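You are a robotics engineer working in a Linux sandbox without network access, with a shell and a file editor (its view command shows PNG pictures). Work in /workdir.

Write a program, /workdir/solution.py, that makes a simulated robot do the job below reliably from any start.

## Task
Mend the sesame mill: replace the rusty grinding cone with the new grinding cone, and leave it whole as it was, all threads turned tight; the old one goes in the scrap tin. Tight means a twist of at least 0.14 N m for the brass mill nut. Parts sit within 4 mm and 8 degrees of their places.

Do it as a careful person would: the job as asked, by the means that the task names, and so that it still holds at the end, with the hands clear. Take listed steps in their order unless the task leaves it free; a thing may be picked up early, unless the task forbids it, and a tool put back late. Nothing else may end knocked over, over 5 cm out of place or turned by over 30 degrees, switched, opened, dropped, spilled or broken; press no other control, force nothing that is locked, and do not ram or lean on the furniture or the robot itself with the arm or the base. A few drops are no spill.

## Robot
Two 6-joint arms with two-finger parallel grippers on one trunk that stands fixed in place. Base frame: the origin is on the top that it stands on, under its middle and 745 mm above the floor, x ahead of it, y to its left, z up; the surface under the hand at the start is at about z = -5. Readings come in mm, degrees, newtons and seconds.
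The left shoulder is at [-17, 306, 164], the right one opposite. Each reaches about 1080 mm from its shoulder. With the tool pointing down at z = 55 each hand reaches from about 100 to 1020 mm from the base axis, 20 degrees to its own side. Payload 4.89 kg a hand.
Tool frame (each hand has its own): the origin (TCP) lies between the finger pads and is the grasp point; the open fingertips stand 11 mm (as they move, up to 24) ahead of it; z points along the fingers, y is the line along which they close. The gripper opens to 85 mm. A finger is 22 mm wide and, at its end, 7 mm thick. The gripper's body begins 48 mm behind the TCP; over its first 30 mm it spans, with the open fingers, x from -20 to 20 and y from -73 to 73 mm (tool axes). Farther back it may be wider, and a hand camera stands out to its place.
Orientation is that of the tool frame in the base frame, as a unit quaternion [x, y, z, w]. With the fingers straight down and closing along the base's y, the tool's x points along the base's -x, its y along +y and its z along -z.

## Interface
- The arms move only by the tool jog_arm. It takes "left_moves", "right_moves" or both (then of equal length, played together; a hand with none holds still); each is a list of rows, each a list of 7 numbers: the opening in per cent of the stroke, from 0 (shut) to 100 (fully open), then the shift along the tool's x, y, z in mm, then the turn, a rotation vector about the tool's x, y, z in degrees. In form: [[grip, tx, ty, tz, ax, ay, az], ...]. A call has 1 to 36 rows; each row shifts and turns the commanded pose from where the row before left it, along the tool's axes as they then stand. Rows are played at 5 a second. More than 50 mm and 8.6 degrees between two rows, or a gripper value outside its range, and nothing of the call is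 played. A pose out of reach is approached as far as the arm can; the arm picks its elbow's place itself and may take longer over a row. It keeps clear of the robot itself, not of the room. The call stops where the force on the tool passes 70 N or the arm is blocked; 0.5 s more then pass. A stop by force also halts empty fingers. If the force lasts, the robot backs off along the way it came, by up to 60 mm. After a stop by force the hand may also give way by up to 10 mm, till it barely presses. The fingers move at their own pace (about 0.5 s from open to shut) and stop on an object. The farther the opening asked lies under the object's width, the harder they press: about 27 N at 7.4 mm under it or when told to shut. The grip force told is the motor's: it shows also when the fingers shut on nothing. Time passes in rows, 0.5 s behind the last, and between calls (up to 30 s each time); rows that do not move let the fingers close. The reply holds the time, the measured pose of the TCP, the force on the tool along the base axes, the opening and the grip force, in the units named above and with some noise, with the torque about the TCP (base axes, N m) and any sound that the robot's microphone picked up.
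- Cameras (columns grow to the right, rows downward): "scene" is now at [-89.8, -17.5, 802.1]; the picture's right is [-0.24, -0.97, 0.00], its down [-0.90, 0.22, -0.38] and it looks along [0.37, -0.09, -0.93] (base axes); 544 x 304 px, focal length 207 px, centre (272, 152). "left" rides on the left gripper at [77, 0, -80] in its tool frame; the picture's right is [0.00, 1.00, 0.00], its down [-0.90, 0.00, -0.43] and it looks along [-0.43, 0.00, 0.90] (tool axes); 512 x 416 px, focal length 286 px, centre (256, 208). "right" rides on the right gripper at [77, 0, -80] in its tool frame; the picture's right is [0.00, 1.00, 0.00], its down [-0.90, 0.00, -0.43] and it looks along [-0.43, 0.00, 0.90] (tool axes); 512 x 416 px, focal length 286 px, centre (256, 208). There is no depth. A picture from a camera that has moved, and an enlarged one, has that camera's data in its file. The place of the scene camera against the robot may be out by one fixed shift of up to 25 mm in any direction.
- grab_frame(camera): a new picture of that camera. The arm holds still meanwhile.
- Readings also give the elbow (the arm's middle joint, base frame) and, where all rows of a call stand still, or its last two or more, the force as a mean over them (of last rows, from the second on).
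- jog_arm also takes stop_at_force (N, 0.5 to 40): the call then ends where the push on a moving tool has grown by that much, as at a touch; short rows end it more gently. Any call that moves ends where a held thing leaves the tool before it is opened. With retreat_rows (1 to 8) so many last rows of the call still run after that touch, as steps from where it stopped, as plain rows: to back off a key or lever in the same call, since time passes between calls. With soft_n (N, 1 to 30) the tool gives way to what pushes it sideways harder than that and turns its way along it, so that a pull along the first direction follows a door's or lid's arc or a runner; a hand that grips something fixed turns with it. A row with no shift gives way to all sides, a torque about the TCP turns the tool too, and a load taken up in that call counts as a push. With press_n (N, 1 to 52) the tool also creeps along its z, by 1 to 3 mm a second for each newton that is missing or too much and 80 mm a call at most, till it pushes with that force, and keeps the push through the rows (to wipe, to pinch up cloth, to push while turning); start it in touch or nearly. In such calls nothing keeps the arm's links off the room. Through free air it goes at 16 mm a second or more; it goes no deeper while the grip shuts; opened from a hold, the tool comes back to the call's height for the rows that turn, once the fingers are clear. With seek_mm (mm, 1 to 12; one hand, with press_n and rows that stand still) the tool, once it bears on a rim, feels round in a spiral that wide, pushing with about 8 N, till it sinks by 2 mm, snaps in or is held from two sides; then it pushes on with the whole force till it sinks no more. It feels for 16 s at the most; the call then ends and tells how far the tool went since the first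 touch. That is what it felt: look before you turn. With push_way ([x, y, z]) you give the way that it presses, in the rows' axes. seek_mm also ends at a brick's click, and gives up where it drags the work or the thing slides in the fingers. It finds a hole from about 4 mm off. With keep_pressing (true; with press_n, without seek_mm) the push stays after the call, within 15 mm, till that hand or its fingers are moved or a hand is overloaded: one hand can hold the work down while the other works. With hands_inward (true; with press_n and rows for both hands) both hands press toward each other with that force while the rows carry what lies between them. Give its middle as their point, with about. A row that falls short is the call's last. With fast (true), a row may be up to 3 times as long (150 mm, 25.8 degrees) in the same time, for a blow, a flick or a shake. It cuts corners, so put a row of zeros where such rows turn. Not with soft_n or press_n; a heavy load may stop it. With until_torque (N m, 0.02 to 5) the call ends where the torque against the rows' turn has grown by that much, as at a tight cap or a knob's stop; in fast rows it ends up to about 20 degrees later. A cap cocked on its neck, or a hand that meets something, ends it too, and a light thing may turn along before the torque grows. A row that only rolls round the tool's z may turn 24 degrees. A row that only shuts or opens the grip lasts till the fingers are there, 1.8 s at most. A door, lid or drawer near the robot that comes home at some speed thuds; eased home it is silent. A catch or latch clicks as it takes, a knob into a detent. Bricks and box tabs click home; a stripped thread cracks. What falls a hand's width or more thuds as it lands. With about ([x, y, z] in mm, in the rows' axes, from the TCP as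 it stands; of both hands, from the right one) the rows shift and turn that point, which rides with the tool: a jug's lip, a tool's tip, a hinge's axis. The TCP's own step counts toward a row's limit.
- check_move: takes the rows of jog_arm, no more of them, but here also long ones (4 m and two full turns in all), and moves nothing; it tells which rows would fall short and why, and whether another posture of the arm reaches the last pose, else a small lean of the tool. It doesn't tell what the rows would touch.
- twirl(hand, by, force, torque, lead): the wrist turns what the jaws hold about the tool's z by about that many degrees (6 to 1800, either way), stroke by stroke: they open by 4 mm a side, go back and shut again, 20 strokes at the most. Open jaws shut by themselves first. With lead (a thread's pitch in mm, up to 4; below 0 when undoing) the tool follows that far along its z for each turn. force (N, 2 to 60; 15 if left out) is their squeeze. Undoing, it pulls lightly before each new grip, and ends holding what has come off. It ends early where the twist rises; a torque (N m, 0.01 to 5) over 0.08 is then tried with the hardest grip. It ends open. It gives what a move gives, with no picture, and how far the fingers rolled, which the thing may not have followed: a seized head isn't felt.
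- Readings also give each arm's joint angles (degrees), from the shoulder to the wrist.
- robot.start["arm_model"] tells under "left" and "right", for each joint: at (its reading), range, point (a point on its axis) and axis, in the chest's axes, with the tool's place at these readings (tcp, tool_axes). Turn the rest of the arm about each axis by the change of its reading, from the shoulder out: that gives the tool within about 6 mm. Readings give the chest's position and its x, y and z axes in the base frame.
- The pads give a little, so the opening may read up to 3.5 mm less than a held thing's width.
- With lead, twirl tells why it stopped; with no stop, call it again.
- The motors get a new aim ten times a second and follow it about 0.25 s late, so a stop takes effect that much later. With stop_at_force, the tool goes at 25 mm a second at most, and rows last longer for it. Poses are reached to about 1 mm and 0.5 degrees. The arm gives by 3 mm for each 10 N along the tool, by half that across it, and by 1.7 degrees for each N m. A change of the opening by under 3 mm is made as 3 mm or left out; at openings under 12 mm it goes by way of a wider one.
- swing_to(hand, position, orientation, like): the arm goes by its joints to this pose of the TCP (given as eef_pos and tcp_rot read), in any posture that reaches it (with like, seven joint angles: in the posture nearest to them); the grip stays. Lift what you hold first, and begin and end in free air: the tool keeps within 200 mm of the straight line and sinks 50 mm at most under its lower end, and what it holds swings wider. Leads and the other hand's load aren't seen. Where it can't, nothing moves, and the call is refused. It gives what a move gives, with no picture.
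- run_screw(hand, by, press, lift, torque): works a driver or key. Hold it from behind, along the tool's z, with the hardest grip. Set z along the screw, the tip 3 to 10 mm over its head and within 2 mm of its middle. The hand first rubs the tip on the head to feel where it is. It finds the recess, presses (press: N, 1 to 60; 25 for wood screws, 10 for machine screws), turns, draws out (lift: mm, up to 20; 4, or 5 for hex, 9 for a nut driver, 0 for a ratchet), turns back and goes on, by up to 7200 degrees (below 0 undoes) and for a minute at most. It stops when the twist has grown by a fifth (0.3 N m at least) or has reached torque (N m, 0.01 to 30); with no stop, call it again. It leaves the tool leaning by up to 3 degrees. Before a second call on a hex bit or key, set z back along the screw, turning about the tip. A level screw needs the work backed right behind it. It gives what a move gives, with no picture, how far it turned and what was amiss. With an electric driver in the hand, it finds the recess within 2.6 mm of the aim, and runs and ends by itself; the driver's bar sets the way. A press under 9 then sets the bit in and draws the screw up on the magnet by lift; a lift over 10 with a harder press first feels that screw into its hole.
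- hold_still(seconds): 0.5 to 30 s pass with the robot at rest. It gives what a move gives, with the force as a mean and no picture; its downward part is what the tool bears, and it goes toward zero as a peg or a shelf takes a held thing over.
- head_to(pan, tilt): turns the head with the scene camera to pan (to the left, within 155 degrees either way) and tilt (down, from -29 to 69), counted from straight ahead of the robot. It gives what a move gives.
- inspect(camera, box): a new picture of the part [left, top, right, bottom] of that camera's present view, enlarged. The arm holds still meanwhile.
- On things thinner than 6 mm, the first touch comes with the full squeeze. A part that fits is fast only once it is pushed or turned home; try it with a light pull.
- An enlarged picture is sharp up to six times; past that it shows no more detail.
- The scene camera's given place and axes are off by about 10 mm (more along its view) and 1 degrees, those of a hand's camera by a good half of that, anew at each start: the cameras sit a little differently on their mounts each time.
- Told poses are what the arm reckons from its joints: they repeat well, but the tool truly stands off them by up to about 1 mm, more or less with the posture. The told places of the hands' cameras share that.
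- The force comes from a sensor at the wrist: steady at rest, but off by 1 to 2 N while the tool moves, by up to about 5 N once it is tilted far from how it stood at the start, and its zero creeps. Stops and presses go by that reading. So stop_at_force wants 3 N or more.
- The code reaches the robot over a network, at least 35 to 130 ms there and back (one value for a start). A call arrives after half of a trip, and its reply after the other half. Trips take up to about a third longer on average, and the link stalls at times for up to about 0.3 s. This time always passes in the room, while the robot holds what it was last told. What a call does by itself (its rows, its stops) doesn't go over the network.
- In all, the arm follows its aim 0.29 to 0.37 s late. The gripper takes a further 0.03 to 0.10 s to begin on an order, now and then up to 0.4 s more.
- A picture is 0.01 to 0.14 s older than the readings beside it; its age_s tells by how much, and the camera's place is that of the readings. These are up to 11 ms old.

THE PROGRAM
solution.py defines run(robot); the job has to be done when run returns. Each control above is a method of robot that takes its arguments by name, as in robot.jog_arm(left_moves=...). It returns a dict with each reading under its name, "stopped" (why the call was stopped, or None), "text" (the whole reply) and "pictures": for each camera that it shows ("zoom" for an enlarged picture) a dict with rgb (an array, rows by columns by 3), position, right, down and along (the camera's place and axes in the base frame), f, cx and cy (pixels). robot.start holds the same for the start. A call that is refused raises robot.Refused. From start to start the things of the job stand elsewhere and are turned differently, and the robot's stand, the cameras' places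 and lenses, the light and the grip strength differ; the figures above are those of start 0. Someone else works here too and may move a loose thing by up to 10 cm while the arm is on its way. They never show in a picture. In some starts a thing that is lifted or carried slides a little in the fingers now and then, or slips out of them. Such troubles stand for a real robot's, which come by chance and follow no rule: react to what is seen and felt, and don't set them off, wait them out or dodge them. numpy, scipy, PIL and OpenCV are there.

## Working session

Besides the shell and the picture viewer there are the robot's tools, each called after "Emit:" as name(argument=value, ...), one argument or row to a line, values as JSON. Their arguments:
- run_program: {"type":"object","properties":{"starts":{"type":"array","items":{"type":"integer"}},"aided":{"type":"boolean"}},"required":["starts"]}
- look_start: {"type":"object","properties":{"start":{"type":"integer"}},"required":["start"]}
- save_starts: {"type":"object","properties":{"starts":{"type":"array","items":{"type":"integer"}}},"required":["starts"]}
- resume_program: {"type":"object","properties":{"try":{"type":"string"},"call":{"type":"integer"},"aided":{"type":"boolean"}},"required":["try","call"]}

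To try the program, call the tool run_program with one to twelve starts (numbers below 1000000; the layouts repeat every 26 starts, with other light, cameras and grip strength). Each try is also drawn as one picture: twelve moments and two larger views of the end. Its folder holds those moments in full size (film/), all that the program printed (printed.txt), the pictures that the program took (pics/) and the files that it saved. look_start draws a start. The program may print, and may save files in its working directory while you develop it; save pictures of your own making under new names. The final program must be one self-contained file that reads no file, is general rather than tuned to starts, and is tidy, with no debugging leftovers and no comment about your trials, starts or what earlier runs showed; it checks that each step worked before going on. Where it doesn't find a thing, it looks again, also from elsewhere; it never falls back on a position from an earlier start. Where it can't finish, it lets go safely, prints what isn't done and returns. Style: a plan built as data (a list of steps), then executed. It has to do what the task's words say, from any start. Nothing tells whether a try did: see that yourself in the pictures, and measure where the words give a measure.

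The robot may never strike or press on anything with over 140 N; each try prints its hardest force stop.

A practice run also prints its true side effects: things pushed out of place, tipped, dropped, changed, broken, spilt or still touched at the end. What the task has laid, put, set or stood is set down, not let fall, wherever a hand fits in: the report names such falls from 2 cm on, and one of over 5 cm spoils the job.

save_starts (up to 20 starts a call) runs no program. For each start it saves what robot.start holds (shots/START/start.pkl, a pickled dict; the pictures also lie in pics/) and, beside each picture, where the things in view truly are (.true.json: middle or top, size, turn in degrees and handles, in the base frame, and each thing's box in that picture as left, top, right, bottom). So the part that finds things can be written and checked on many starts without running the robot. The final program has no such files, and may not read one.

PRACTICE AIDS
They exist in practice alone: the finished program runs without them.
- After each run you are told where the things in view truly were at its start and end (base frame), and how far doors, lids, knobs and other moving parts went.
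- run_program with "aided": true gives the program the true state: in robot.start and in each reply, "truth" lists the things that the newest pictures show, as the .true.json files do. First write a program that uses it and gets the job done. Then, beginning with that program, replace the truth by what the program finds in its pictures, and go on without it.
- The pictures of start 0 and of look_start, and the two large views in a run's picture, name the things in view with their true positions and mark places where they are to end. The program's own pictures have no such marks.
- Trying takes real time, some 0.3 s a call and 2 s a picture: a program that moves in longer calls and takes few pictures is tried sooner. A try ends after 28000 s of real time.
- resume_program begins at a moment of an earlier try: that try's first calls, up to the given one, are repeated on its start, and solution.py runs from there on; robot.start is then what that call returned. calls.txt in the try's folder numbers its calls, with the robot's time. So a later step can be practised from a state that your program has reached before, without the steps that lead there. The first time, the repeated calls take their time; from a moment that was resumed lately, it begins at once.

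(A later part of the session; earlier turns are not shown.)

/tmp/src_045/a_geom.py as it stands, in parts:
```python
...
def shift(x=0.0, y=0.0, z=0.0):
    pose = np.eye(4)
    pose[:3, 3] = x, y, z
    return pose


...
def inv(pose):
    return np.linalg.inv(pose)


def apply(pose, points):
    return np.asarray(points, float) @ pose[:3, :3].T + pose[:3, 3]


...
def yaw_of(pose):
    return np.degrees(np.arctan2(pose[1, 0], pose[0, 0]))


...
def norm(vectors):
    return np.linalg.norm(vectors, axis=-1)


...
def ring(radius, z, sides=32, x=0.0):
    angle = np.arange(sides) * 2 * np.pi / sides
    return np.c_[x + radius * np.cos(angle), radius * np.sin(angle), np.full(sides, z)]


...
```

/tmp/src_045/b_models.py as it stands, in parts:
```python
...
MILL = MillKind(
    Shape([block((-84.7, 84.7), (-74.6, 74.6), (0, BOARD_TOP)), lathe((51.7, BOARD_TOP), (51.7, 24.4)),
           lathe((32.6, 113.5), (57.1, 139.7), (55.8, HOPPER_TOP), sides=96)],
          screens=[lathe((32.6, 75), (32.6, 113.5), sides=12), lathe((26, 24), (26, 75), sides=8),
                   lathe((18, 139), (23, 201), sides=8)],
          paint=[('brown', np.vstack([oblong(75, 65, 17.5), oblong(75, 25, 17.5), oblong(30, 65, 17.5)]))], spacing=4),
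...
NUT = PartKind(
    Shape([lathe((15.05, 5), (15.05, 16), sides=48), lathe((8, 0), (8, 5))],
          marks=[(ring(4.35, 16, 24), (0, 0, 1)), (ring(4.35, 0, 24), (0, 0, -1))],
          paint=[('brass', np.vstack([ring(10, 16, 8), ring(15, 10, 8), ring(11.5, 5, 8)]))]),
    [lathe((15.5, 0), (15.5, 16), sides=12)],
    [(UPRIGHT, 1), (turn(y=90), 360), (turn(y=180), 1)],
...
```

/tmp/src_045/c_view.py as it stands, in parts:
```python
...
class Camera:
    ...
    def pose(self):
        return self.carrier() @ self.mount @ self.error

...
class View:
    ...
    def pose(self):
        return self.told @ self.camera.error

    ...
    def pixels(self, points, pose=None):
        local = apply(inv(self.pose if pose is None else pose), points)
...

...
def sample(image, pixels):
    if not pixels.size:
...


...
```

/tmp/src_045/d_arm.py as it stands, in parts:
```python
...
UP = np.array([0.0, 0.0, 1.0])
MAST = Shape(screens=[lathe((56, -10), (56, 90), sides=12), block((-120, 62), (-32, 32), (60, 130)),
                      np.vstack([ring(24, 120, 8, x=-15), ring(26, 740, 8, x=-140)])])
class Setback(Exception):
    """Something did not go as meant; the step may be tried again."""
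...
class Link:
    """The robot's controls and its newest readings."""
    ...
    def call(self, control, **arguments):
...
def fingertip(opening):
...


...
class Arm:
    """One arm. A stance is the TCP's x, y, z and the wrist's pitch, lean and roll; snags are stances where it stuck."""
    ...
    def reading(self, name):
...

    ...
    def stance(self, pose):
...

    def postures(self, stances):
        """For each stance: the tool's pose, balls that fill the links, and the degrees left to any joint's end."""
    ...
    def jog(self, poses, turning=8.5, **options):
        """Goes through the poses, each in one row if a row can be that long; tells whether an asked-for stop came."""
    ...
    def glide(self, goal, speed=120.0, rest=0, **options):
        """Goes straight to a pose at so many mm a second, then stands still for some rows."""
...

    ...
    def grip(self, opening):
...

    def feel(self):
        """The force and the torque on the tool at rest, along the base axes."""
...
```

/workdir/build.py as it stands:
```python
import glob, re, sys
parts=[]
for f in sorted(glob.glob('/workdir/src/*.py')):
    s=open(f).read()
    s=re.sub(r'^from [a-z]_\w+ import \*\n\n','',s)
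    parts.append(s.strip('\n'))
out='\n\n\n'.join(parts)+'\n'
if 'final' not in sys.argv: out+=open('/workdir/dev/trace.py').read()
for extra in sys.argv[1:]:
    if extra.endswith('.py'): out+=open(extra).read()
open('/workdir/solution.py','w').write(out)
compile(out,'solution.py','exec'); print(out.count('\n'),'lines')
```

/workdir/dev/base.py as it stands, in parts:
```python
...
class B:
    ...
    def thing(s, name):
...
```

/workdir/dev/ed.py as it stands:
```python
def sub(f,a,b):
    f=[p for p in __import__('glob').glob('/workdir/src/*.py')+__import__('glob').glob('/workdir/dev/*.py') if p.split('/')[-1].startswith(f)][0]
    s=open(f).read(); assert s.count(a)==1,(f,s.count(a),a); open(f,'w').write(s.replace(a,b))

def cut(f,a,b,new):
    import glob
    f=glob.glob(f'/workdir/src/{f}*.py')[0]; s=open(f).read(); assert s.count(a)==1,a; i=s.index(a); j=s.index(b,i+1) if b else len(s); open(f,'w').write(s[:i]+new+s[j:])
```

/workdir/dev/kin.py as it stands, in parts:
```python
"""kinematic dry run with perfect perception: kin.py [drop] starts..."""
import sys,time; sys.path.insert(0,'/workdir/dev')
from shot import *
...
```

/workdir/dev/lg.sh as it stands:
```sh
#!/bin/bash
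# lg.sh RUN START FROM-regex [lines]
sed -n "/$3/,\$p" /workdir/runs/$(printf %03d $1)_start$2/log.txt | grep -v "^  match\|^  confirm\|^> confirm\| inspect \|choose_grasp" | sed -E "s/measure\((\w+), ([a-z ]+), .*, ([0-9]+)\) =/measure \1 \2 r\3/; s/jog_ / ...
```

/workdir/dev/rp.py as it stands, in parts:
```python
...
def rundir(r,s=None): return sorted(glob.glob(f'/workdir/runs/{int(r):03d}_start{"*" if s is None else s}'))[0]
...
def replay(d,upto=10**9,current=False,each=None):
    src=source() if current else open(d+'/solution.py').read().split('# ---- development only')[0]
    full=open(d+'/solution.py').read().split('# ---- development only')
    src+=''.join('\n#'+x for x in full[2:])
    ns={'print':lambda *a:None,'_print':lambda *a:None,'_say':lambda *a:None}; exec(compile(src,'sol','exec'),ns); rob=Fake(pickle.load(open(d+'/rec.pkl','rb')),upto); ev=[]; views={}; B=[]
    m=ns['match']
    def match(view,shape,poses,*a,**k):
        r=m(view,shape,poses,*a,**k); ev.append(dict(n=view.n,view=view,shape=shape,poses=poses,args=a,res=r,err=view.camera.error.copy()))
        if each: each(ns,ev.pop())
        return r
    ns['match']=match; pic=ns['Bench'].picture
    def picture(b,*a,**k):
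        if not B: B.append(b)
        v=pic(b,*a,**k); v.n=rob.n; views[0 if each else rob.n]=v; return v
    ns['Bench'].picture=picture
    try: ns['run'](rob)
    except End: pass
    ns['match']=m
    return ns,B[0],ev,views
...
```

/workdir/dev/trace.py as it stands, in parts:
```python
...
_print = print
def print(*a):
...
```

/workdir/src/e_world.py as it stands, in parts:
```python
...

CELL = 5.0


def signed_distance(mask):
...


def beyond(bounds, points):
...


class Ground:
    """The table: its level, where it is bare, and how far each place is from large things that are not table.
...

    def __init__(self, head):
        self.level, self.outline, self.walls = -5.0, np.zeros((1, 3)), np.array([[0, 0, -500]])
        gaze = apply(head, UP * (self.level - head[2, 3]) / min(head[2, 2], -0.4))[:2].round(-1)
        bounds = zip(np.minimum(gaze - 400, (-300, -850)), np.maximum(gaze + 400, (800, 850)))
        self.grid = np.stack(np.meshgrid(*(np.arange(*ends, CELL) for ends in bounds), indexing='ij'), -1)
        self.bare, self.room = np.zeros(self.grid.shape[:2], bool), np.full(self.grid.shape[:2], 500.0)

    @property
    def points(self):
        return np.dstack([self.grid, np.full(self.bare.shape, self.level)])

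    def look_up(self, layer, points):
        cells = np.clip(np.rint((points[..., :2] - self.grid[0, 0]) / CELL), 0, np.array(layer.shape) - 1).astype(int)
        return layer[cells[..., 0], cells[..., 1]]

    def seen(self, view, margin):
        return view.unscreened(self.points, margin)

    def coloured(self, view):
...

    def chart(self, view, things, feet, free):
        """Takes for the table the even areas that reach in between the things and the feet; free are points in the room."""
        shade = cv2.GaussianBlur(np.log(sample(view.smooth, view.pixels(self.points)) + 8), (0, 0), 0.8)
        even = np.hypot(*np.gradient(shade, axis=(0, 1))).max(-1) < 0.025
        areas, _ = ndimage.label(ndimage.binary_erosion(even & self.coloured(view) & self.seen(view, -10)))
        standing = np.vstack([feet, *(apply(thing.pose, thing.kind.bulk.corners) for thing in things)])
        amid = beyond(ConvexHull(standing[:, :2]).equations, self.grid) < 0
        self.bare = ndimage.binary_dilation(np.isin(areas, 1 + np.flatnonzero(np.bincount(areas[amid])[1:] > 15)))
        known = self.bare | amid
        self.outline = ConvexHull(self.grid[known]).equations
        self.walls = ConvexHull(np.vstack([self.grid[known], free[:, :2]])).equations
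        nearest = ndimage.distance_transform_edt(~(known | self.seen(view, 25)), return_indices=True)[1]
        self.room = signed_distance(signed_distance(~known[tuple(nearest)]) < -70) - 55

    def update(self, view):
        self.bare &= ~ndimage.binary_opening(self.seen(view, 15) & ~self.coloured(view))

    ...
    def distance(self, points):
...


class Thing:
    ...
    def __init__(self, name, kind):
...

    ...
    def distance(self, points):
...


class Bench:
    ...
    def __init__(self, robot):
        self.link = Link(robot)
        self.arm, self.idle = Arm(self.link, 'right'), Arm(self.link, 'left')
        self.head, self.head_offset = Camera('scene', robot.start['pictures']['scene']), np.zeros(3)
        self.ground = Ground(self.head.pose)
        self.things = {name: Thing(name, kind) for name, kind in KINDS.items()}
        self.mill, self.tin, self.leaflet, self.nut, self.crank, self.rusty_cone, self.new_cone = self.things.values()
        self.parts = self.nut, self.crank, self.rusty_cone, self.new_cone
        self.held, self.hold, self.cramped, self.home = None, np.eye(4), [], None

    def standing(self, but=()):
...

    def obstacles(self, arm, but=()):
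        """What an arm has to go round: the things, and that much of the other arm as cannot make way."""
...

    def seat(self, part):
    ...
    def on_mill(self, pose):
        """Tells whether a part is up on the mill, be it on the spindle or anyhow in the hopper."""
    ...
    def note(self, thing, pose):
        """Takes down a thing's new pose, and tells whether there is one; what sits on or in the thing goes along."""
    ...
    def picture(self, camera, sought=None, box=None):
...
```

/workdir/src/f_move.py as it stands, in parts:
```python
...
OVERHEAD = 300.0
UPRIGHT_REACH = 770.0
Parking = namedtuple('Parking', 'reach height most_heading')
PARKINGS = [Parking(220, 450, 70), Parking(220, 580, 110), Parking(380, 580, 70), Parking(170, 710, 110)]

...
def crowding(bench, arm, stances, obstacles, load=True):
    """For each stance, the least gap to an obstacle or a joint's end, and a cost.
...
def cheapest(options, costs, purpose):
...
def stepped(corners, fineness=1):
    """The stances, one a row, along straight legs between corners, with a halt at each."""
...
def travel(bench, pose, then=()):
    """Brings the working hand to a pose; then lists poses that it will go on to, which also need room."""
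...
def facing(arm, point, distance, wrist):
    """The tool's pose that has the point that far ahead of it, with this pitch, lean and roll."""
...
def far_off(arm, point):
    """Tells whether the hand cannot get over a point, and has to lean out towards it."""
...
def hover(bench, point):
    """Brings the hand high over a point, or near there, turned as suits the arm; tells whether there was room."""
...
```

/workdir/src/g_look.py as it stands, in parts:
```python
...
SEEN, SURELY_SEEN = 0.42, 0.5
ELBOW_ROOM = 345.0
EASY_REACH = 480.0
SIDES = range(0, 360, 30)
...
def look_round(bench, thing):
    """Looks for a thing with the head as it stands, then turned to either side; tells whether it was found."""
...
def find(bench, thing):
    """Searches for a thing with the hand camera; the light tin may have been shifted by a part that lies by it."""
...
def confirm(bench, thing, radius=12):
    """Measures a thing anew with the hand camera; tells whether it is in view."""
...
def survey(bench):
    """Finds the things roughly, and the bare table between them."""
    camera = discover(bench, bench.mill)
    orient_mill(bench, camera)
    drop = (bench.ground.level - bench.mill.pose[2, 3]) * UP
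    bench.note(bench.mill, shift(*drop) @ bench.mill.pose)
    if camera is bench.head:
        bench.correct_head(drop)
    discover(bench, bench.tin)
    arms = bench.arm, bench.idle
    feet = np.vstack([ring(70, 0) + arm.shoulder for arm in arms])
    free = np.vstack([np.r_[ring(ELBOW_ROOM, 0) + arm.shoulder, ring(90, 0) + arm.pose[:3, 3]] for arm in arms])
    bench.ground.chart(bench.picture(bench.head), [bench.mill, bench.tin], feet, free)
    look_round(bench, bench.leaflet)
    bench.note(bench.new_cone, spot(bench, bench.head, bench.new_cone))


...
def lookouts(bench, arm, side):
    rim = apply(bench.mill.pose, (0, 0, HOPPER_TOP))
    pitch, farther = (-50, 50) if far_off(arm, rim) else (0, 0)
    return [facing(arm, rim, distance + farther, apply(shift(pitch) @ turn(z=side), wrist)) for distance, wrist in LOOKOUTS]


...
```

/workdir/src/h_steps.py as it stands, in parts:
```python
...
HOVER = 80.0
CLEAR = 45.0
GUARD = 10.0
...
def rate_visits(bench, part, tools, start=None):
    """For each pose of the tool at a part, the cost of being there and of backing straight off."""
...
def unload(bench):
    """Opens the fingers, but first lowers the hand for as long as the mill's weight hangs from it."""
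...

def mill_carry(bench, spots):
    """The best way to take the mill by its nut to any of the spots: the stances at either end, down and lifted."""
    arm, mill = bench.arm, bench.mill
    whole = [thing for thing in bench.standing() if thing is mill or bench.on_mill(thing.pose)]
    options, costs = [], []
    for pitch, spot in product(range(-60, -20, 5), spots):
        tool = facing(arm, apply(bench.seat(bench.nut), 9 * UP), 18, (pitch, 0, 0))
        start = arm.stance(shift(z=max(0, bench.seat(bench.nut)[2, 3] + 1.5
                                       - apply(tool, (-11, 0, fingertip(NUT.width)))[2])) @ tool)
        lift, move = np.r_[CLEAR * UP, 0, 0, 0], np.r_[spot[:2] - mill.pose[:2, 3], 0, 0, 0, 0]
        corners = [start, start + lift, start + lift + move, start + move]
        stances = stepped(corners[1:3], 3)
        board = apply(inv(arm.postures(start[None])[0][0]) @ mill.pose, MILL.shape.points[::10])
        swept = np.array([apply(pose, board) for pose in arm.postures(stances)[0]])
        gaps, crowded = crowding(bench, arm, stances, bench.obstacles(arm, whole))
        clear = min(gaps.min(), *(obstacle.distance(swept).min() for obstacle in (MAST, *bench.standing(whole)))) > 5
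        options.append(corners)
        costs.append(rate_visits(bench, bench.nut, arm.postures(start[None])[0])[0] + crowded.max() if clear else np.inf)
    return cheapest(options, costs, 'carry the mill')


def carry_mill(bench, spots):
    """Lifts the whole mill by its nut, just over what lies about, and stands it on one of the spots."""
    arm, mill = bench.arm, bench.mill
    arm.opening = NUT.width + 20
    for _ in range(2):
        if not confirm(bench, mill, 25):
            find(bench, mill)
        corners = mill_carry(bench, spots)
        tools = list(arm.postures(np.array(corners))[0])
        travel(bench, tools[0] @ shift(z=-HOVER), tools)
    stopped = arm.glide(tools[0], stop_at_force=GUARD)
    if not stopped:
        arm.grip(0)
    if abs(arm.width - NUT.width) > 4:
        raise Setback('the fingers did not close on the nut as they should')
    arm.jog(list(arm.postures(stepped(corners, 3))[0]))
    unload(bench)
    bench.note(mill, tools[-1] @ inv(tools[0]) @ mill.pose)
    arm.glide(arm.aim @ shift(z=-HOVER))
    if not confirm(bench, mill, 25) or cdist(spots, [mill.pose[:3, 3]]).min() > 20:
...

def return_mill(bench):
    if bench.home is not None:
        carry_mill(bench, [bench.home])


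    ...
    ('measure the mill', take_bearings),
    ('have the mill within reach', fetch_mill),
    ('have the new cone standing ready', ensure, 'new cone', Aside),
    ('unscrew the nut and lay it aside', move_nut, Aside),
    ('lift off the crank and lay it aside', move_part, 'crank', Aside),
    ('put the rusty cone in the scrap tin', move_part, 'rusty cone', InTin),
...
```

```bash
cd /workdir && cat > /tmp/far.py <<'EOF'
import sys; sys.path.insert(0,'/workdir/dev')
from rp import *
ns,b,ev,views=replay(rundir(47,26),current=False)
globals().update({k:v for k,v in ns.items() if k not in('print',)})
np.set_printoptions(precision=1,suppress=True,linewidth=160)
arm,mill,ground=b.arm,b.mill,b.ground
print(arm.name,mill.pose[:3,3],yaw_of(mill.pose),{t.name:t.pose[:3,3] for t in b.standing()})
b.arm,b.idle=sorted((b.arm,b.idle),key=lambda a:a.name); arm=b.arm
gap = np.min([thing.distance(ground.points + 15 * UP) for thing in b.standing(but=[mill])], axis=0)
room = np.minimum(signed_distance(~ground.bare) + 40, gap)
cost = abs(norm(ground.points - arm.shoulder) - 1.3 * EASY_REACH) + 6 * np.maximum(180 - room, 0)
print(room.max(), ground.points[np.unravel_index(room.argmax(),room.shape)], cost.min(), ground.points[np.unravel_index(cost.argmin(),room.shape)])
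spots = ground.points[::4, ::4][(room > 130)[::4, ::4] & (cost < cost.min() + 60)[::4, ::4]]
print(spots)
arm.opening=50
whole = [thing for thing in b.standing() if thing is mill or b.on_mill(thing.pose)]
for pitch in range(-70,-20,5):
    tool = facing(arm, apply(b.seat(b.nut), 9 * UP), 18, (pitch, 0, 0))
    start = arm.stance(shift(z=max(0, b.seat(b.nut)[2, 3] + 1.5 - apply(tool, (-11, 0, fingertip(NUT.width)))[2])) @ tool)
    st=np.array([start,start+np.r_[0,0,45,0,0,0]])
    print(pitch,start,arm.postures(st)[2],rate_visits(b,b.nut,arm.postures(start[None])[0]),crowding(b,arm,st,b.obstacles(arm,[b.nut])))
EOF
OMP_NUM_THREADS=1 python /tmp/far.py
```

```text
Traceback (most recent call last):
  File "/tmp/far.py", line 3, in <module>
    ns,b,ev,views=replay(rundir(47,26),current=False)
                  ~~~~~~^^^^^^^^^^^^^^^^^^^^^^^^^^^^^
  File "/workdir/dev/rp.py", line 36, in replay
    try: ns['run'](rob)
         ~~~~~~~~~^^^^^
  File "sol", line 2132, in run
  File "sol", line 2121, in attempt
  File "sol", line 2143, in _chart
NameError: name '_f' is not defined
```

```bash
cd /workdir && sed -i 's/current=False)$/current=True)/' /tmp/far.py && cat /tmp/stop.py && python - <<'EOF'
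import re
p='/workdir/dev/rp.py'; s=open(p).read()
s=s.replace("src+=''.join('\\n#'+x for x in full[2:])","src+=''.join('\\n#'+x for x in full[2:] if '_chart' not in x)")
open(p,'w').write(s)
EOF
OMP_NUM_THREADS=1 python /tmp/far.py
```

```text
# ---- development only
def _chart(b):
    g = b.ground; im = np.dstack([g.bare * 255, np.clip(g.room + 100, 0, 255), (beyond(g.walls, g.grid) < 0) * 120 + (beyond(g.outline, g.grid) < 0) * 120]).astype(np.uint8)
    for t in b.standing(): im[t.distance(g.points + 15 * UP) < 0] = 0; _print(t.name, _f(t.pose))
    cv2.imwrite('chart.png', cv2.resize(im[::-1, ::-1], None, fx=2, fy=2, interpolation=0))
PLAN = PLAN[:2] + [('chart', _chart)] + PLAN[2:3]
ATTEMPTS = 3
left [ 168.3 1456.4   -1. ] -91.55708929827011 {'mill': array([ 168.3, 1456.4,   -1. ]), 'scrap tin': array([ 115.2, 1179.7,   -1. ]), 'leaflet': array([ 562.6, 1501.2,   -2.8]), 'nut': array([ 168.3, 1456.4,  183. ]), 'crank': array([ 168.3, 1456.4,  167.5]), 'rusty cone': array([ 168.3, 1456.4,   82. ])}
140.0 [ 90. 830.  -1.] 352.7142788408986 [ 85. 935.  -1.]
[]
-70 [ 168.7 1439.5  198.1  -70.     0.     0. ] [34.9 33.9] [inf] (array([-17.7,  -3.4]), array([5. , 1.5]))
-65 [ 168.7 1440.1  199.6  -65.     0.     0. ] [34.2 32.6] [inf] (array([-10.2,  -0.6]), array([2.9, 1.2]))
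-60 [ 168.7 1440.8  201.   -60.     0.    -0. ] [32.5 30.3] [8.7] (array([-3. ,  1.2]), array([1.8, 1. ]))
-55 [ 168.7 1441.7  202.3  -55.    -0.     0. ] [29.5 26.5] [2.2] (array([2., 2.]), array([1.4, 1. ]))
-50 [ 168.7 1442.6  203.5  -50.    -0.     0. ] [25.1 21.1] [2.1] (array([1.9, 1.9]), array([1.4, 1. ]))
-45 [ 168.6 1443.7  204.7  -45.     0.     0. ] [18.7 12.8] [3.2] (array([ 0.7, 10.3]), array([1.5, 0.6]))
-40 [ 168.6 1444.9  205.7  -40.     0.    -0. ] [ 8.5 -6.7] [6.3] (array([ -1.4, -13.4]), array([1.9, 3.3]))
-35 [ 168.6 1446.1  206.7  -35.     0.     0. ] [-10. -10.] [inf] (array([-20., -20.]), array([7.3, 5.5]))
-30 [ 168.5 1447.4  207.5  -30.     0.     0. ] [-10. -10.] [inf] (array([-20., -20.]), array([6.9, 5.4]))
-25 [ 168.5 1448.8  208.3  -25.     0.    -0. ] [-10. -10.] [inf] (array([-20., -20.]), array([6.4, 5.4]))
```

```bash
cd /workdir && cat > /tmp/e.py <<'EOF'
import sys; sys.path.insert(0,'/workdir/dev')
from ed import *
cut('e_', "    def __init__(self, head):\n", "    @property\n    def points", '''    def __init__(self, head, arms):
        self.level, self.outline, self.walls = -5.0, np.zeros((1, 3)), np.array([[0, 0, -500]])
        self.feet = np.vstack([ring(70, 0) + arm.shoulder for arm in arms])
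        self.free = np.vstack([np.r_[ring(ELBOW_ROOM, 0) + arm.shoulder, ring(90, 0) + arm.pose[:3, 3]] for arm in arms])
        gaze = apply(head, UP * (self.level - head[2, 3]) / min(head[2, 2], -0.4))[:2].round(-1)
        bounds = zip(np.minimum(gaze - 400, (-300, -850)), np.maximum(gaze + 400, (800, 850)))
        self.grid = np.stack(np.meshgrid(*(np.arange(*ends, CELL) for ends in bounds), indexing='ij'), -1)
        self.bare, self.viewed = np.zeros((2, *self.grid.shape[:2]), bool)
        self.room = np.full(self.bare.shape, 500.0)

''')
cut('e_', "    def chart(self, view, things, feet, free):\n", "    def update(self, view)", '''    def chart(self, view, things):
        """Takes for the table the even areas that reach in between the things and the arms' feet."""
        shade = cv2.GaussianBlur(np.log(sample(view.smooth, view.pixels(self.points)) + 8), (0, 0), 0.8)
        even = np.hypot(*np.gradient(shade, axis=(0, 1))).max(-1) < 0.025
        areas, _ = ndimage.label(ndimage.binary_erosion(even & self.coloured(view) & self.seen(view, -10)))
        standing = np.vstack([self.feet, *(apply(thing.pose, thing.kind.bulk.corners) for thing in things)])
        amid = beyond(ConvexHull(standing[:, :2]).equations, self.grid) < 0
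        self.bare |= ndimage.binary_dilation(np.isin(areas, 1 + np.flatnonzero(np.bincount(areas[amid])[1:] > 15)))
        self.viewed |= self.seen(view, 25)
        known = self.bare | amid
        self.outline = ConvexHull(self.grid[known]).equations
        self.walls = ConvexHull(np.vstack([self.grid[known], self.free[:, :2]])).equations
        nearest = ndimage.distance_transform_edt(~(known | self.viewed), return_indices=True)[1]
        self.room = signed_distance(signed_distance(~known[tuple(nearest)]) < -70) - 55

''')
sub('e_', "CELL = 5.0\n", "CELL = 5.0\nELBOW_ROOM = 345.0\n")
sub('g_', "ELBOW_ROOM = 345.0\n", "")
sub('e_', "Ground(self.head.pose)", "Ground(self.head.pose, (self.arm, self.idle))")
cut('g_', "    arms = bench.arm, bench.idle\n    feet =", "    look_round(bench, bench.leaflet)", "    bench.ground.chart(bench.picture(bench.head), [bench.mill, bench.tin])\n")
sub('f_', "UPRIGHT_REACH = 770.0\n", "UPRIGHT_REACH = 770.0\nREACHING_OUT = -50.0\n")
sub('g_', "(-50, 50) if far_off", "(REACHING_OUT, 50) if far_off")
cut('h_', "def mill_carry(bench, spots):", "def return_mill", '''def mill_carry(bench, spots):
    """The best way to take the mill by its nut to any of the spots: the stances at either end, down and lifted."""
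    arm, mill = bench.arm, bench.mill
    others = bench.obstacles(arm, [mill, *(part for part in bench.standing() if bench.on_mill(part.pose))])
    start = arm.stance(facing(arm, apply(bench.seat(bench.nut), 9 * UP), 18, (REACHING_OUT, 0, 0)))
    options, costs = [], []
    for height, spot in product((CLEAR, 3 * CLEAR), spots):
        lift, move = np.r_[height * UP, 0, 0, 0], np.r_[spot[:2] - mill.pose[:2, 3], 0, 0, 0, 0]
        options.append([start, start + lift, start + lift + move, start + move])
        stances = stepped(options[-1], 3)
        swept = apply(mill.pose, MILL.shape.points[::10]) + (stances - start)[:, None, :3]
        gaps, crowded = crowding(bench, arm, stances, others)
        clear = min(gaps.min(), *(obstacle.distance(swept).min() for obstacle in (MAST, *others))) > 8
        costs.append(crowded.max() + height / CLEAR if clear else np.inf)
    return cheapest(options, costs, 'carry the mill')


def carry_mill(bench, spots):
    """Lifts the whole mill by its nut, just over what lies about, and stands it on one of the spots."""
    arm, mill = bench.arm, bench.mill
    arm.opening = NUT.width + 20
    for _ in range(2):
        if not confirm(bench, mill, 25):
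            find(bench, mill)
        tools = list(arm.postures(stepped(mill_carry(bench, spots), 3))[0])
        travel(bench, tools[0] @ shift(z=-HOVER), tools)
    if not arm.glide(tools[0], stop_at_force=GUARD):
        arm.grip(0)
    if abs(arm.width - NUT.width) > 4:
        raise Setback('the fingers did not close on the nut as they should')
    arm.jog(tools)
    unload(bench)
    bench.note(mill, tools[-1] @ inv(tools[0]) @ mill.pose)
    arm.glide(arm.aim @ shift(z=-HOVER))
    if not confirm(bench, mill, 25) or norm(spots - mill.pose[:3, 3]).min() > 20:
        raise Setback('the mill does not stand where it should')


def fetch_mill(bench):
    """Brings the mill to bare table within easy reach, unless the hand can get over it where it is."""
    arm, mill, ground = bench.arm, bench.mill, bench.ground
    if far_off(arm, mill.middle):
        bench.home = mill.pose[:3, 3] if bench.home is None else bench.home
        hover(bench, (mill.middle + arm.shoulder) / 2)
        ground.chart(bench.picture(arm.camera), [mill, bench.tin])
        gap = np.min([thing.distance(ground.points + 15 * UP) for thing in bench.standing()], axis=0)
        spots, room = ground.points[::8, ::8], np.minimum(signed_distance(~ground.bare) + 20, gap)[::8, ::8]
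        cost = abs(norm(spots - arm.shoulder) - EASY_REACH) + 6 * np.maximum(180 - room, 0)
        carry_mill(bench, spots[room > 130][np.argsort(cost[room > 130])[:5]])


''')
sub('h_', """    ('have the mill within reach', fetch_mill),
    ('have the new cone standing ready', ensure, 'new cone', Aside),
""", """    ('have the new cone standing ready', ensure, 'new cone', Aside),
    ('have the mill within reach', fetch_mill),
""")
EOF
python /tmp/e.py && sed -i 's/^PLAN = .*/PLAN = PLAN[:4] + [("chart", _chart)] + PLAN[4:]/; s/ATTEMPTS = 3/ATTEMPTS = 4/' /tmp/stop.py && python build.py /tmp/stop.py && grep -n "cdist" src/*.py | head
```

```text
2208 lines
src/a_geom.py:11:from scipy.spatial.distance import cdist
src/a_geom.py:160:        return (cdist(points.reshape(-1, 3), self.centres) - self.radii).min(1).reshape(points.shape[:-1])
src/c_view.py:207:    overlap = ramp(cdist(pixels, pixels), 1.5 * scale, 0).sum(1)
```

Emit:
run_program(
  starts=[26,208],
  aided=true,
)

```text
start 26: the program ran to its end; ended at 195 s after 105 calls; force stops 0; side effects: none; picture: runs/048_start26/film.png
truly, at the start (base frame, mm): sesame mill middle [168.0, 1456.0, 98.0], turned -91.0 degrees; new grinding cone middle [389.0, 1381.0, 48.0], turned 110.0 degrees; mill crank middle [167.0, 1413.0, 186.0], turned -91.0 degrees; scrap tin top [117.0, 1172.0, 2.0], turned -127.0 degrees; seeder cover middle [308.0, 85.0, 11.0], turned -90.0 degrees; bean seeder leaflet middle [561.0, -172.0, 131.0], turned -90.0 degrees; seeder drum middle [272.0, -170.0, 26.0], turned -90.0 degrees; shed crock middle [598.0, 828.0, 74.0], turned -90.0 degrees
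truly, at the end (base frame, mm): sesame mill middle [167.0, 1458.0, 98.0], turned -97.0 degrees; new grinding cone middle [389.0, 1381.0, 48.0], turned 110.0 degrees; mill crank middle [182.0, 1417.0, 186.0], turned -68.0 degrees; brass mill nut middle [167.0, 1458.0, 190.0], turned -97.0 degrees; rusty grinding cone middle [167.0, 1457.0, 131.0], turned -68.0 degrees; scrap tin top [117.0, 1172.0, 2.0], turned -127.0 degrees; seeder cover middle [308.0, 85.0, 11.0], turned -90.0 degrees; bean seeder leaflet middle [561.0, -172.0, 131.0], turned -90.0 degrees; seeder drum middle [272.0, -170.0, 26.0], turned -90.0 degrees; scrap tin middle [117.0, 1172.0, 13.0], turned -127.0 degrees
Setback: stopped in row 7 (left hand): the held thing left the tool; the commanded pose is now the measured one.
Setback: stopped in row 7 (left hand): the held thing left the tool; the commanded pose is now the measured one.
Setback: stopped in row 7 (left hand): the held thing left the tool; the commanded pose is now the measured one.
Setback: stopped in row 7 (left hand): the held thing left the tool; the commanded pose is now the measured one.
Not done: have the mill within reach; chart; unscrew the nut and lay it aside; lift off th
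calls 105 cpu 71

start 208: the program ran to its end; ended at 217 s after 115 calls; force stops 0; side effects: none; picture: runs/048_start208/film.png
truly, at the start (base frame, mm): sesame mill middle [168.0, 1456.0, 98.0], turned -91.0 degrees; new grinding cone middle [389.0, 1381.0, 48.0], turned 110.0 degrees; mill crank middle [167.0, 1413.0, 186.0], turned -91.0 degrees; rusty grinding cone middle [168.0, 1456.0, 132.0], turned -91.0 degrees; scrap tin top [117.0, 1172.0, 2.0], turned -127.0 degrees; seeder cover middle [308.0, 85.0, 11.0], turned -90.0 degrees; bean seeder leaflet middle [561.0, -172.0, 131.0], turned -90.0 degrees; seeder drum middle [272.0, -170.0, 26.0], turned -90.0 degrees; radish seed tin middle [635.0, 408.0, 53.0], turned -90.0 degrees
truly, at the end (base frame, mm): sesame mill middle [167.0, 1457.0, 98.0], turned -98.0 degrees; new grinding cone middle [389.0, 1381.0, 48.0], turned 110.0 degrees; mill crank middle [163.0, 1414.0, 186.0], turned -96.0 degrees; brass mill nut middle [167.0, 1457.0, 190.0], turned -98.0 degrees; rusty grinding cone middle [167.0, 1457.0, 132.0], turned -96.0 degrees; scrap tin top [117.0, 1172.0, 2.0], turned -127.0 degrees; seeder cover middle [308.0, 85.0, 11.0], turned -90.0 degrees; bean seeder leaflet middle [561.0, -172.0, 131.0], turned -90.0 degrees; seeder drum middle [272.0, -170.0, 26.0], turned -90.0 degrees; scrap tin middle [117.0, 1172.0, 13.0], turned -127.0 degrees
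Setback: stopped in row 7 (left hand): the held thing left the tool; the commanded pose is now the measured one.
Setback: stopped in row 7 (left hand): the held thing left the tool; the commanded pose is now the measured one.
Setback: stopped in row 7 (left hand): the held thing left the tool; the commanded pose is now the measured one.
Setback: stopped in row 7 (left hand): the held thing left the tool; the commanded pose is now the measured one.
Not done: have the mill within reach; chart; unscrew the nut and lay it aside; lift off th
calls 115 cpu 95
```

```bash
cd /workdir && grep -n "left the tool" runs/048_start26/log.txt | head -2; dev/lg.sh 48 26 "." 400 200 | sed -n 60,90p
```

```text
177:     #62 t118.0 jog_ l36 g0  [167.9, 1443.0, 246.6] F[0.2, 0.1, -1.0] M[0.12, 0.01, 0.03] w0.0 f29.2 r-0.1 STOP stopped in row 7 (left hand): the held thing left the tool; the commanded pose is now the measured one ['stopped in row 7 (left hand): the held thing left the tool; the commanded pose is now the measured one']
182:## Setback: stopped in row 7 (left hand): the held thing left the tool; the commanded pose is now the measured one.
> travel((200.00 1200.00 300.00 y149.6 t180.0)
 #45 t84.6 l4 g100  [200.3,1200.1,300.3] F[-0.2,-0.1,-0.1] M[0.02,-0.03,0.0] w85.3 f0.1 r-120.1  
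 #46 grab_frame {'camera': 'left'} 
 measure left new cone r35 [(390.03 1381.96 -1.09 y20.6 t0.0),0.65]
 spot(left,new cone) = (390.03 1381.96 -1.09 y20.6 t0.0)
## Done: have the new cone standing ready.
> travel((113.97 938.29 300.00 y159.0 t180.0)
 #48 t94.7 l8 g100  [114.7,938.4,299.9] F[0.1,0.4,-0.7] M[-0.04,0.02,-0.01] w85.3 f0.0 r-119.9  
 #49 grab_frame {'camera': 'left'} 
 measure left mill r25 [None,0.00]
 #51 grab_frame {'camera': 'left'} 
 measure left mill r35 [None,0.10]
 measure left mill r35 [None,0.14]
 spot(left,mill) = None
> find(mill)
> travel((172.80 1263.81 228.72 y-88.6 t140.0)
 #54 t103.8 l27 g59  [172.3,1264.2,229.2] F[-0.4,-0.5,-0.3] M[0.1,-0.07,-0.03] w50.4 f0.1 r0.0  
 #55 grab_frame {'camera': 'left'} 
 measure left mill r35 [(167.99 1456.70 -1.09 y88.6 t0.0),0.71]
 spot(left,mill) = (167.99 1456.70 -1.09 y88.6 t0.0)
> travel((169.88 1381.65 254.90 y-88.6 t130.0)
 #57 t108.8 l13 g59  [169.9,1381.3,255.2] F[0.4,-0.5,-0.4] M[0.09,0.03,0.07] w50.4 f0.1 r0.1  
 measure left mill r25 [(167.84 1456.19 -1.09 y-91.2 t0.0),0.52]
> travel((169.74 1381.15 254.90 y-88.6 t130.0)
 #59 t110.5 l2 g59  [169.9,1381.3,255.4] F[0.2,-0.4,-0.6] M[0.1,0.02,0.06] w50.4 f0.1 r0.1  
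 #60 t114.6 l4 g59 {S} [167.8,1442.4,203.0] F[0.5,0.0,-0.6] M[0.09,0.04,0.06] w50.4 f0.0 r-0.1  
 #61 t115.9 l2 g0  [167.8,1442.1,203.6] F[0.8,0.2,-0.2] M[0.11,0.04,0.05] w32.1 f39.7 r-0.1  
 #62 t118.0 l36 g0  [167.9,1443.0,246.6] F[0.2,0.1,-1.0] M[0.12,0.01,0.03] w0.0 f29.2 r-0.1 STOP stopped in row 7 (left hand): the held thing left the tool
 TRUE sesame mill ([168.0,1457.0,98.0],-93.0,0)
 TRUE mill crank ([166.0,1413.0,186.0],-92.0,4)
 TRUE brass mill nut ([168.0,1457.0,190.0],-93.0,0)
```

View /workdir/runs/048_start26/film.png

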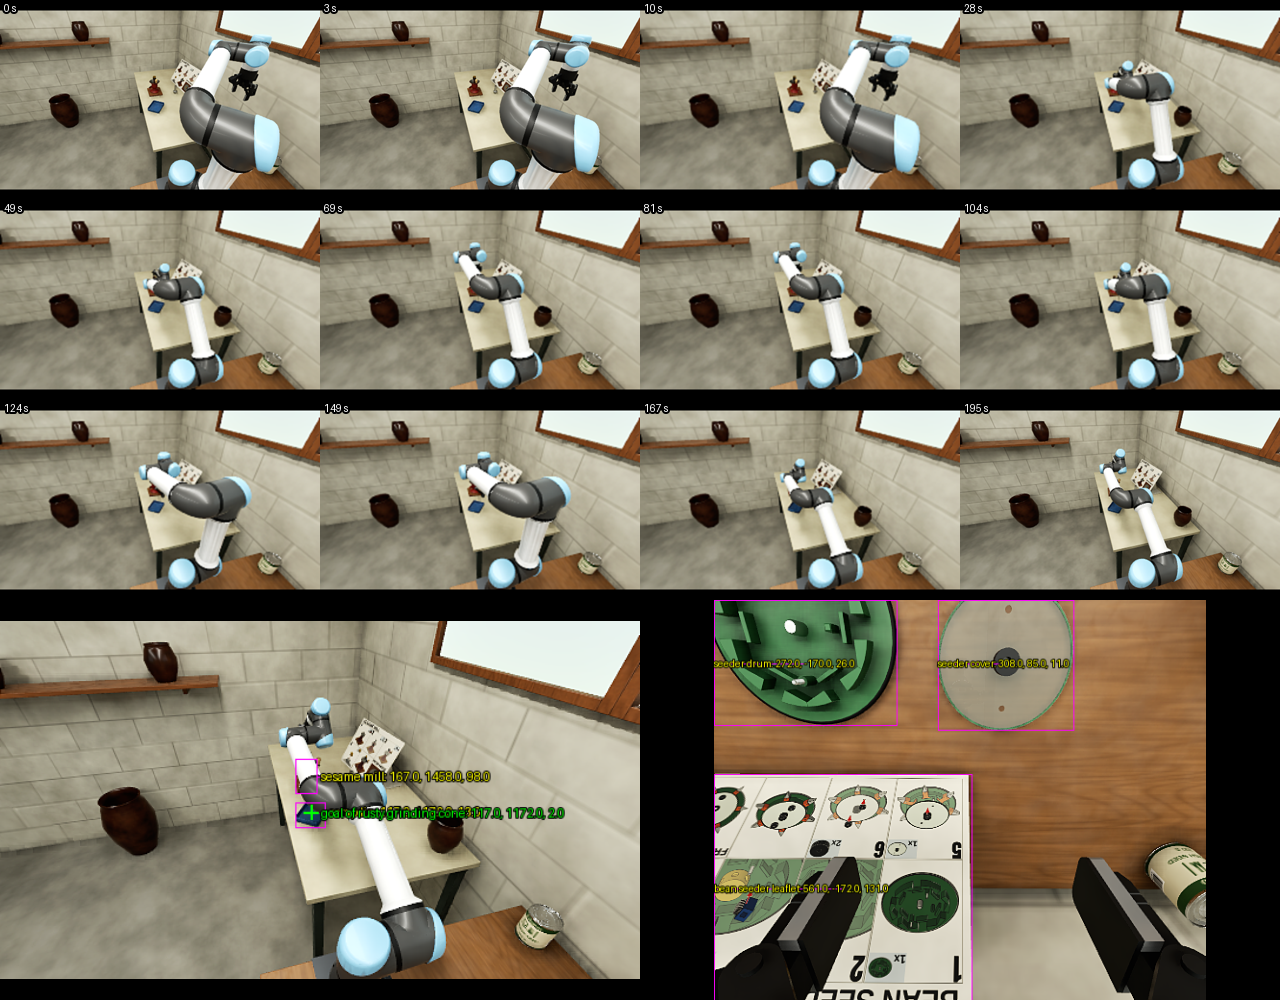

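```bash
cd /workdir && cat > /tmp/x.py <<'EOF'

# ---- development only
def run(robot):
    link = Link(robot)
    link.readings['pictures'] = dict(link.call('grab_frame', camera='left')['pictures'])
    link.readings.setdefault('arm_model', {'left': {'point': [np.subtract((60, 420, 163), link.readings['chest position'])]}})
    arm = Arm(link, 'left'); arm.opening = 0
    out = []
    for k in range(14):
        try:
            arm.glide(shift(z=1.5) @ arm.aim)
            f = arm.feel()[0]
        except Setback as s:
            out.append('left'); break
        out.append(f'z{arm.pose[2,3]:.1f} F{f.round(0)} w{arm.width}')
    _print('\n'.join(out))
EOF
python build.py /tmp/x.py; sed -n 58,64p runs/048_start26/calls.txt | cut -c1-150
```

```text
2215 lines
58 108.8 s inspect
59 110.5 s jog_arm
60 114.6 s jog_arm
61 115.9 s jog_arm
62 118.0 s jog_arm
63 120.1 s jog_arm
64 124.2 s jog_arm
```

Emit:
resume_program(
  try="048_start26",
  call=61,
  aided=true,
)

```text
start 26: the program ran to its end; ended at 144 s after 26 calls; force stops 0; side effects: none; picture: runs/049_start26/film.png
truly, at the start (base frame, mm): sesame mill middle [168.0, 1456.0, 98.0], turned -91.0 degrees; new grinding cone middle [389.0, 1381.0, 48.0], turned 110.0 degrees; mill crank middle [167.0, 1413.0, 186.0], turned -91.0 degrees; scrap tin top [117.0, 1172.0, 2.0], turned -127.0 degrees; seeder cover middle [308.0, 85.0, 11.0], turned -90.0 degrees; bean seeder leaflet middle [561.0, -172.0, 131.0], turned -90.0 degrees; seeder drum middle [272.0, -170.0, 26.0], turned -90.0 degrees; shed crock middle [598.0, 828.0, 74.0], turned -90.0 degrees
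truly, at the end (base frame, mm): sesame mill middle [168.0, 1457.0, 98.0], turned -93.0 degrees; mill crank middle [165.0, 1413.0, 186.0], turned -94.0 degrees; rusty grinding cone middle [168.0, 1457.0, 131.0], turned -94.0 degrees; scrap tin top [117.0, 1172.0, 2.0], turned -127.0 degrees; seeder cover middle [308.0, 85.0, 11.0], turned -90.0 degrees; scrap tin middle [117.0, 1172.0, 13.0], turned -127.0 degrees; bean seeder leaflet middle [561.0, -172.0, 131.0], turned -90.0 degrees; seeder drum middle [272.0, -170.0, 26.0], turned -90.0 degrees; sesame mill leaflet middle [562.0, 1511.0, 131.0], turned -82.0 degrees
z204.0 F[ 0. -0. -3.] w32.1
z206.4 F[ 0.  0. -2.] w32.1
z207.6 F[ 0. -0. -4.] w32.1
z207.8 F[ 0. -0. -7.] w32.1
z208.5 F[ 1.  2. -7.] w32.1
z208.8 F[  0.  -2. -13.] w32.1
z208.8 F[  0.  -2. -14.] w32.1
z208.9 F[  1.  -0. -19.] w32.1
z209.9 F[  1.  -0. -22.] w32.1
z211.3 F[  1.  -2. -23.] w30.0
z213.1 F[ -1.  -0. -23.] w30.0
z213.8 F[ -0.   1. -22.] w29.5
left
```

```bash
cd /workdir && dev/lg.sh 48 26 "inspect|grab|measure" 40 120 | head -30; python dev/rp.py raw 48 26 56 58 29 31 33 35
```

```text
Traceback (most recent call last):
  File "/workdir/dev/rp.py", line 59, in <module>
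    im=cv2.resize(list(unpack(rec[n][2])['pictures'].values())[0]['rgb'],None,fx=k,fy=k,interpolation=cv2.INTER_AREA); cv2.putText(im,f'#{n}',(5,15),0,.5,(255,0,0),1); ims.append(im)
                  ~~~~~~~~~~~~~~~~~~~~~~~~~~~~~~~~~~~~~~~~~~~~^^^
IndexError: list index out of range
```

View /tmp/m.png

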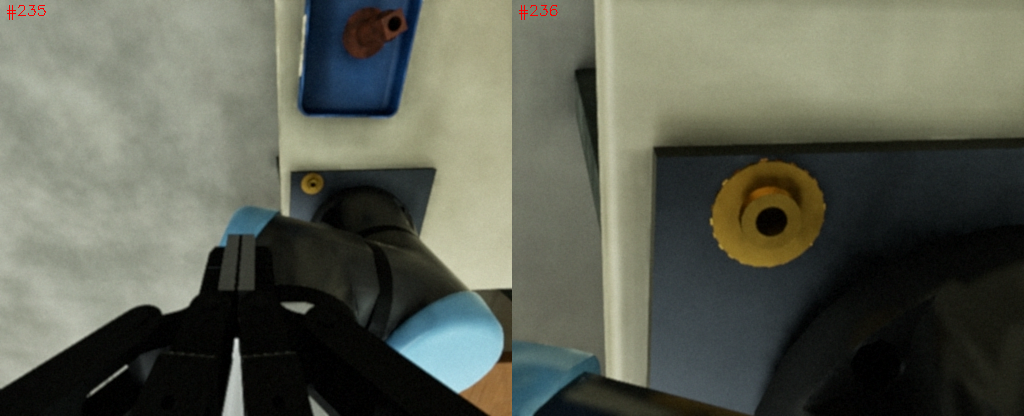

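```bash
cd /workdir && N=$(grep inspect runs/048_start26/calls.txt | awk '$1>20 && $1<60 {print $1}' | tr '\n' ' '); echo $N; python dev/rp.py raw 48 26 $(echo $N | cut -d' ' -f1-4) 56 58
```

```text
22 24 26 28 30 32 33 36 37 38 39 40 41 42 43 44 47 50 52 53 56 58
```

View /tmp/m.png

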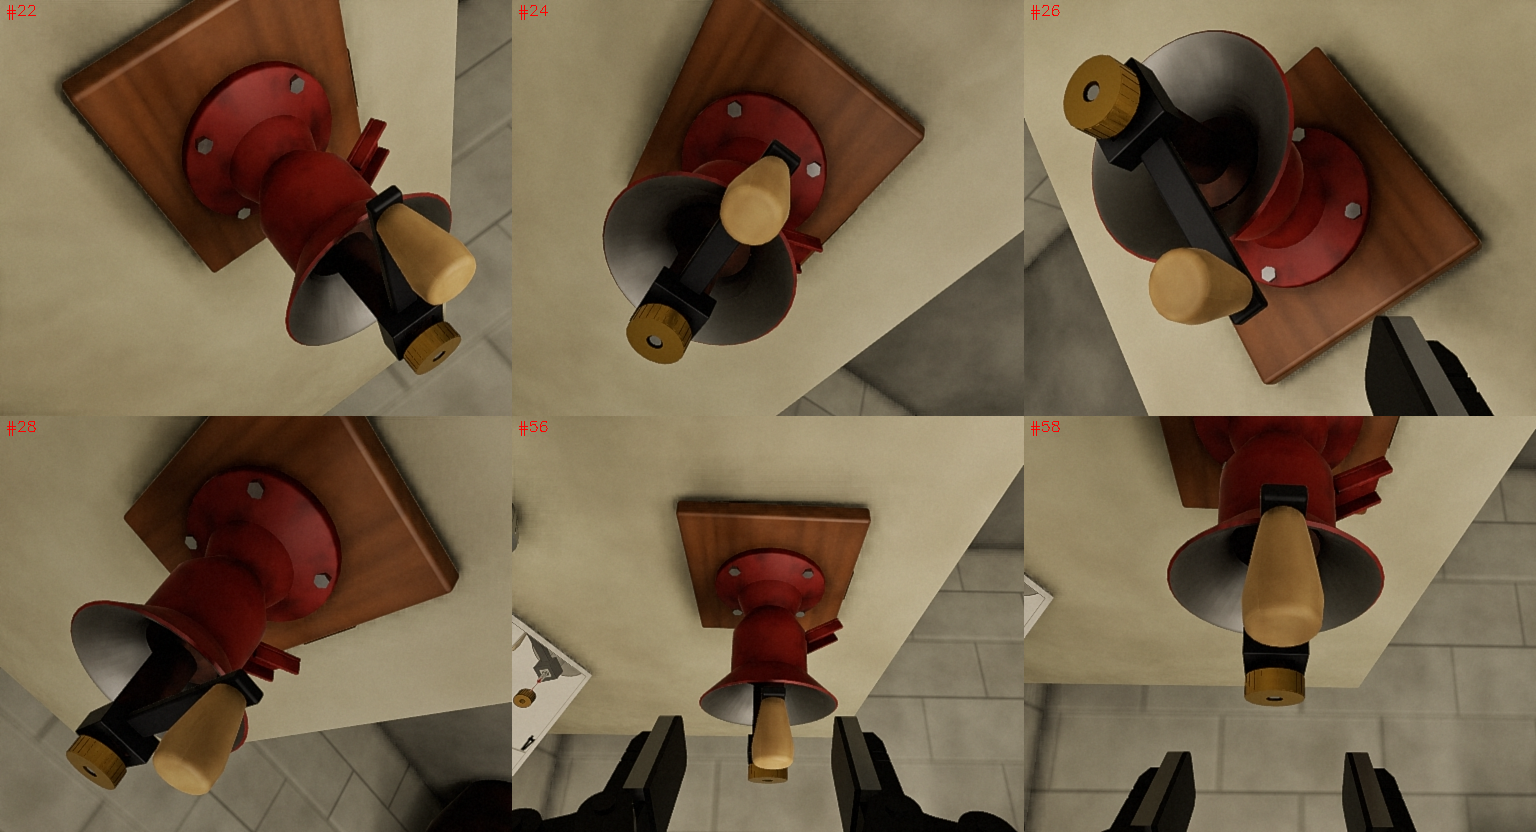

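```bash
cd /workdir && cat > /tmp/x.py <<'EOF'

# ---- development only
def run(robot):
    link = Link(robot)
    link.readings['pictures'] = dict(link.call('grab_frame', camera='left')['pictures'])
    link.readings.setdefault('arm_model', {'left': {'point': [np.subtract((60, 420, 163), link.readings['chest position'])]}})
    arm = Arm(link, 'left'); arm.opening = 50
    out = []
    tool = facing(arm, np.array([167.8, 1456.2, 182.9 + 22]), 7, (-50, 0, 0))
    arm.glide(tool @ shift(z=-80)); arm.glide(tool, stop_at_force=10); arm.grip(0)
    for dz in [2] * 8 + [5, 5, 10, 10, 0, 0, 0, 0, 0, 0, -10, -10, -10] + [-2] * 7:
        try:
            arm.glide(shift(z=dz) @ arm.aim, 30, rest=3)
            f = arm.reading('force')
        except Setback as s:
            out.append('left'); break
        out.append(f'z{arm.pose[2,3]:.1f} F{f[2].round(0)} w{arm.width}')
    _print('; '.join(out))
EOF
python build.py /tmp/x.py
```

```text
2217 lines
```

Emit:
resume_program(
  try="048_start26",
  call=59,
  aided=true,
)

```text
start 26: the program ran to its end; ended at 129 s after 12 calls; force stops 0; side effects: none; picture: runs/050_start26/film.png
truly, at the start (base frame, mm): sesame mill middle [168.0, 1456.0, 98.0], turned -91.0 degrees; new grinding cone middle [389.0, 1381.0, 48.0], turned 110.0 degrees; mill crank middle [167.0, 1413.0, 186.0], turned -91.0 degrees; scrap tin top [117.0, 1172.0, 2.0], turned -127.0 degrees; seeder cover middle [308.0, 85.0, 11.0], turned -90.0 degrees; bean seeder leaflet middle [561.0, -172.0, 131.0], turned -90.0 degrees; seeder drum middle [272.0, -170.0, 26.0], turned -90.0 degrees; shed crock middle [598.0, 828.0, 74.0], turned -90.0 degrees
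truly, at the end (base frame, mm): sesame mill middle [168.0, 1458.0, 98.0], turned -95.0 degrees; new grinding cone middle [389.0, 1381.0, 48.0], turned 110.0 degrees; mill crank middle [164.0, 1414.0, 186.0], turned -95.0 degrees; brass mill nut middle [168.0, 1458.0, 190.0], turned -94.0 degrees; rusty grinding cone middle [167.0, 1457.0, 131.0], turned -95.0 degrees; scrap tin top [117.0, 1172.0, 2.0], turned -127.0 degrees; seeder cover middle [308.0, 85.0, 11.0], turned -90.0 degrees; scrap tin middle [117.0, 1172.0, 13.0], turned -127.0 degrees; bean seeder leaflet middle [561.0, -172.0, 131.0], turned -90.0 degrees; seeder drum middle [272.0, -170.0, 26.0], turned -90.0 degrees; sesame mill leaflet middle [562.0, 1511.0, 131.0], turned -82.0 degrees
z209.1 F-4.0 w29.5; z209.2 F-6.0 w29.5; z209.2 F-9.0 w29.5; z209.2 F-11.0 w29.5; z209.2 F-13.0 w29.5; z209.3 F-15.0 w29.5; z209.3 F-18.0 w29.5; left
```

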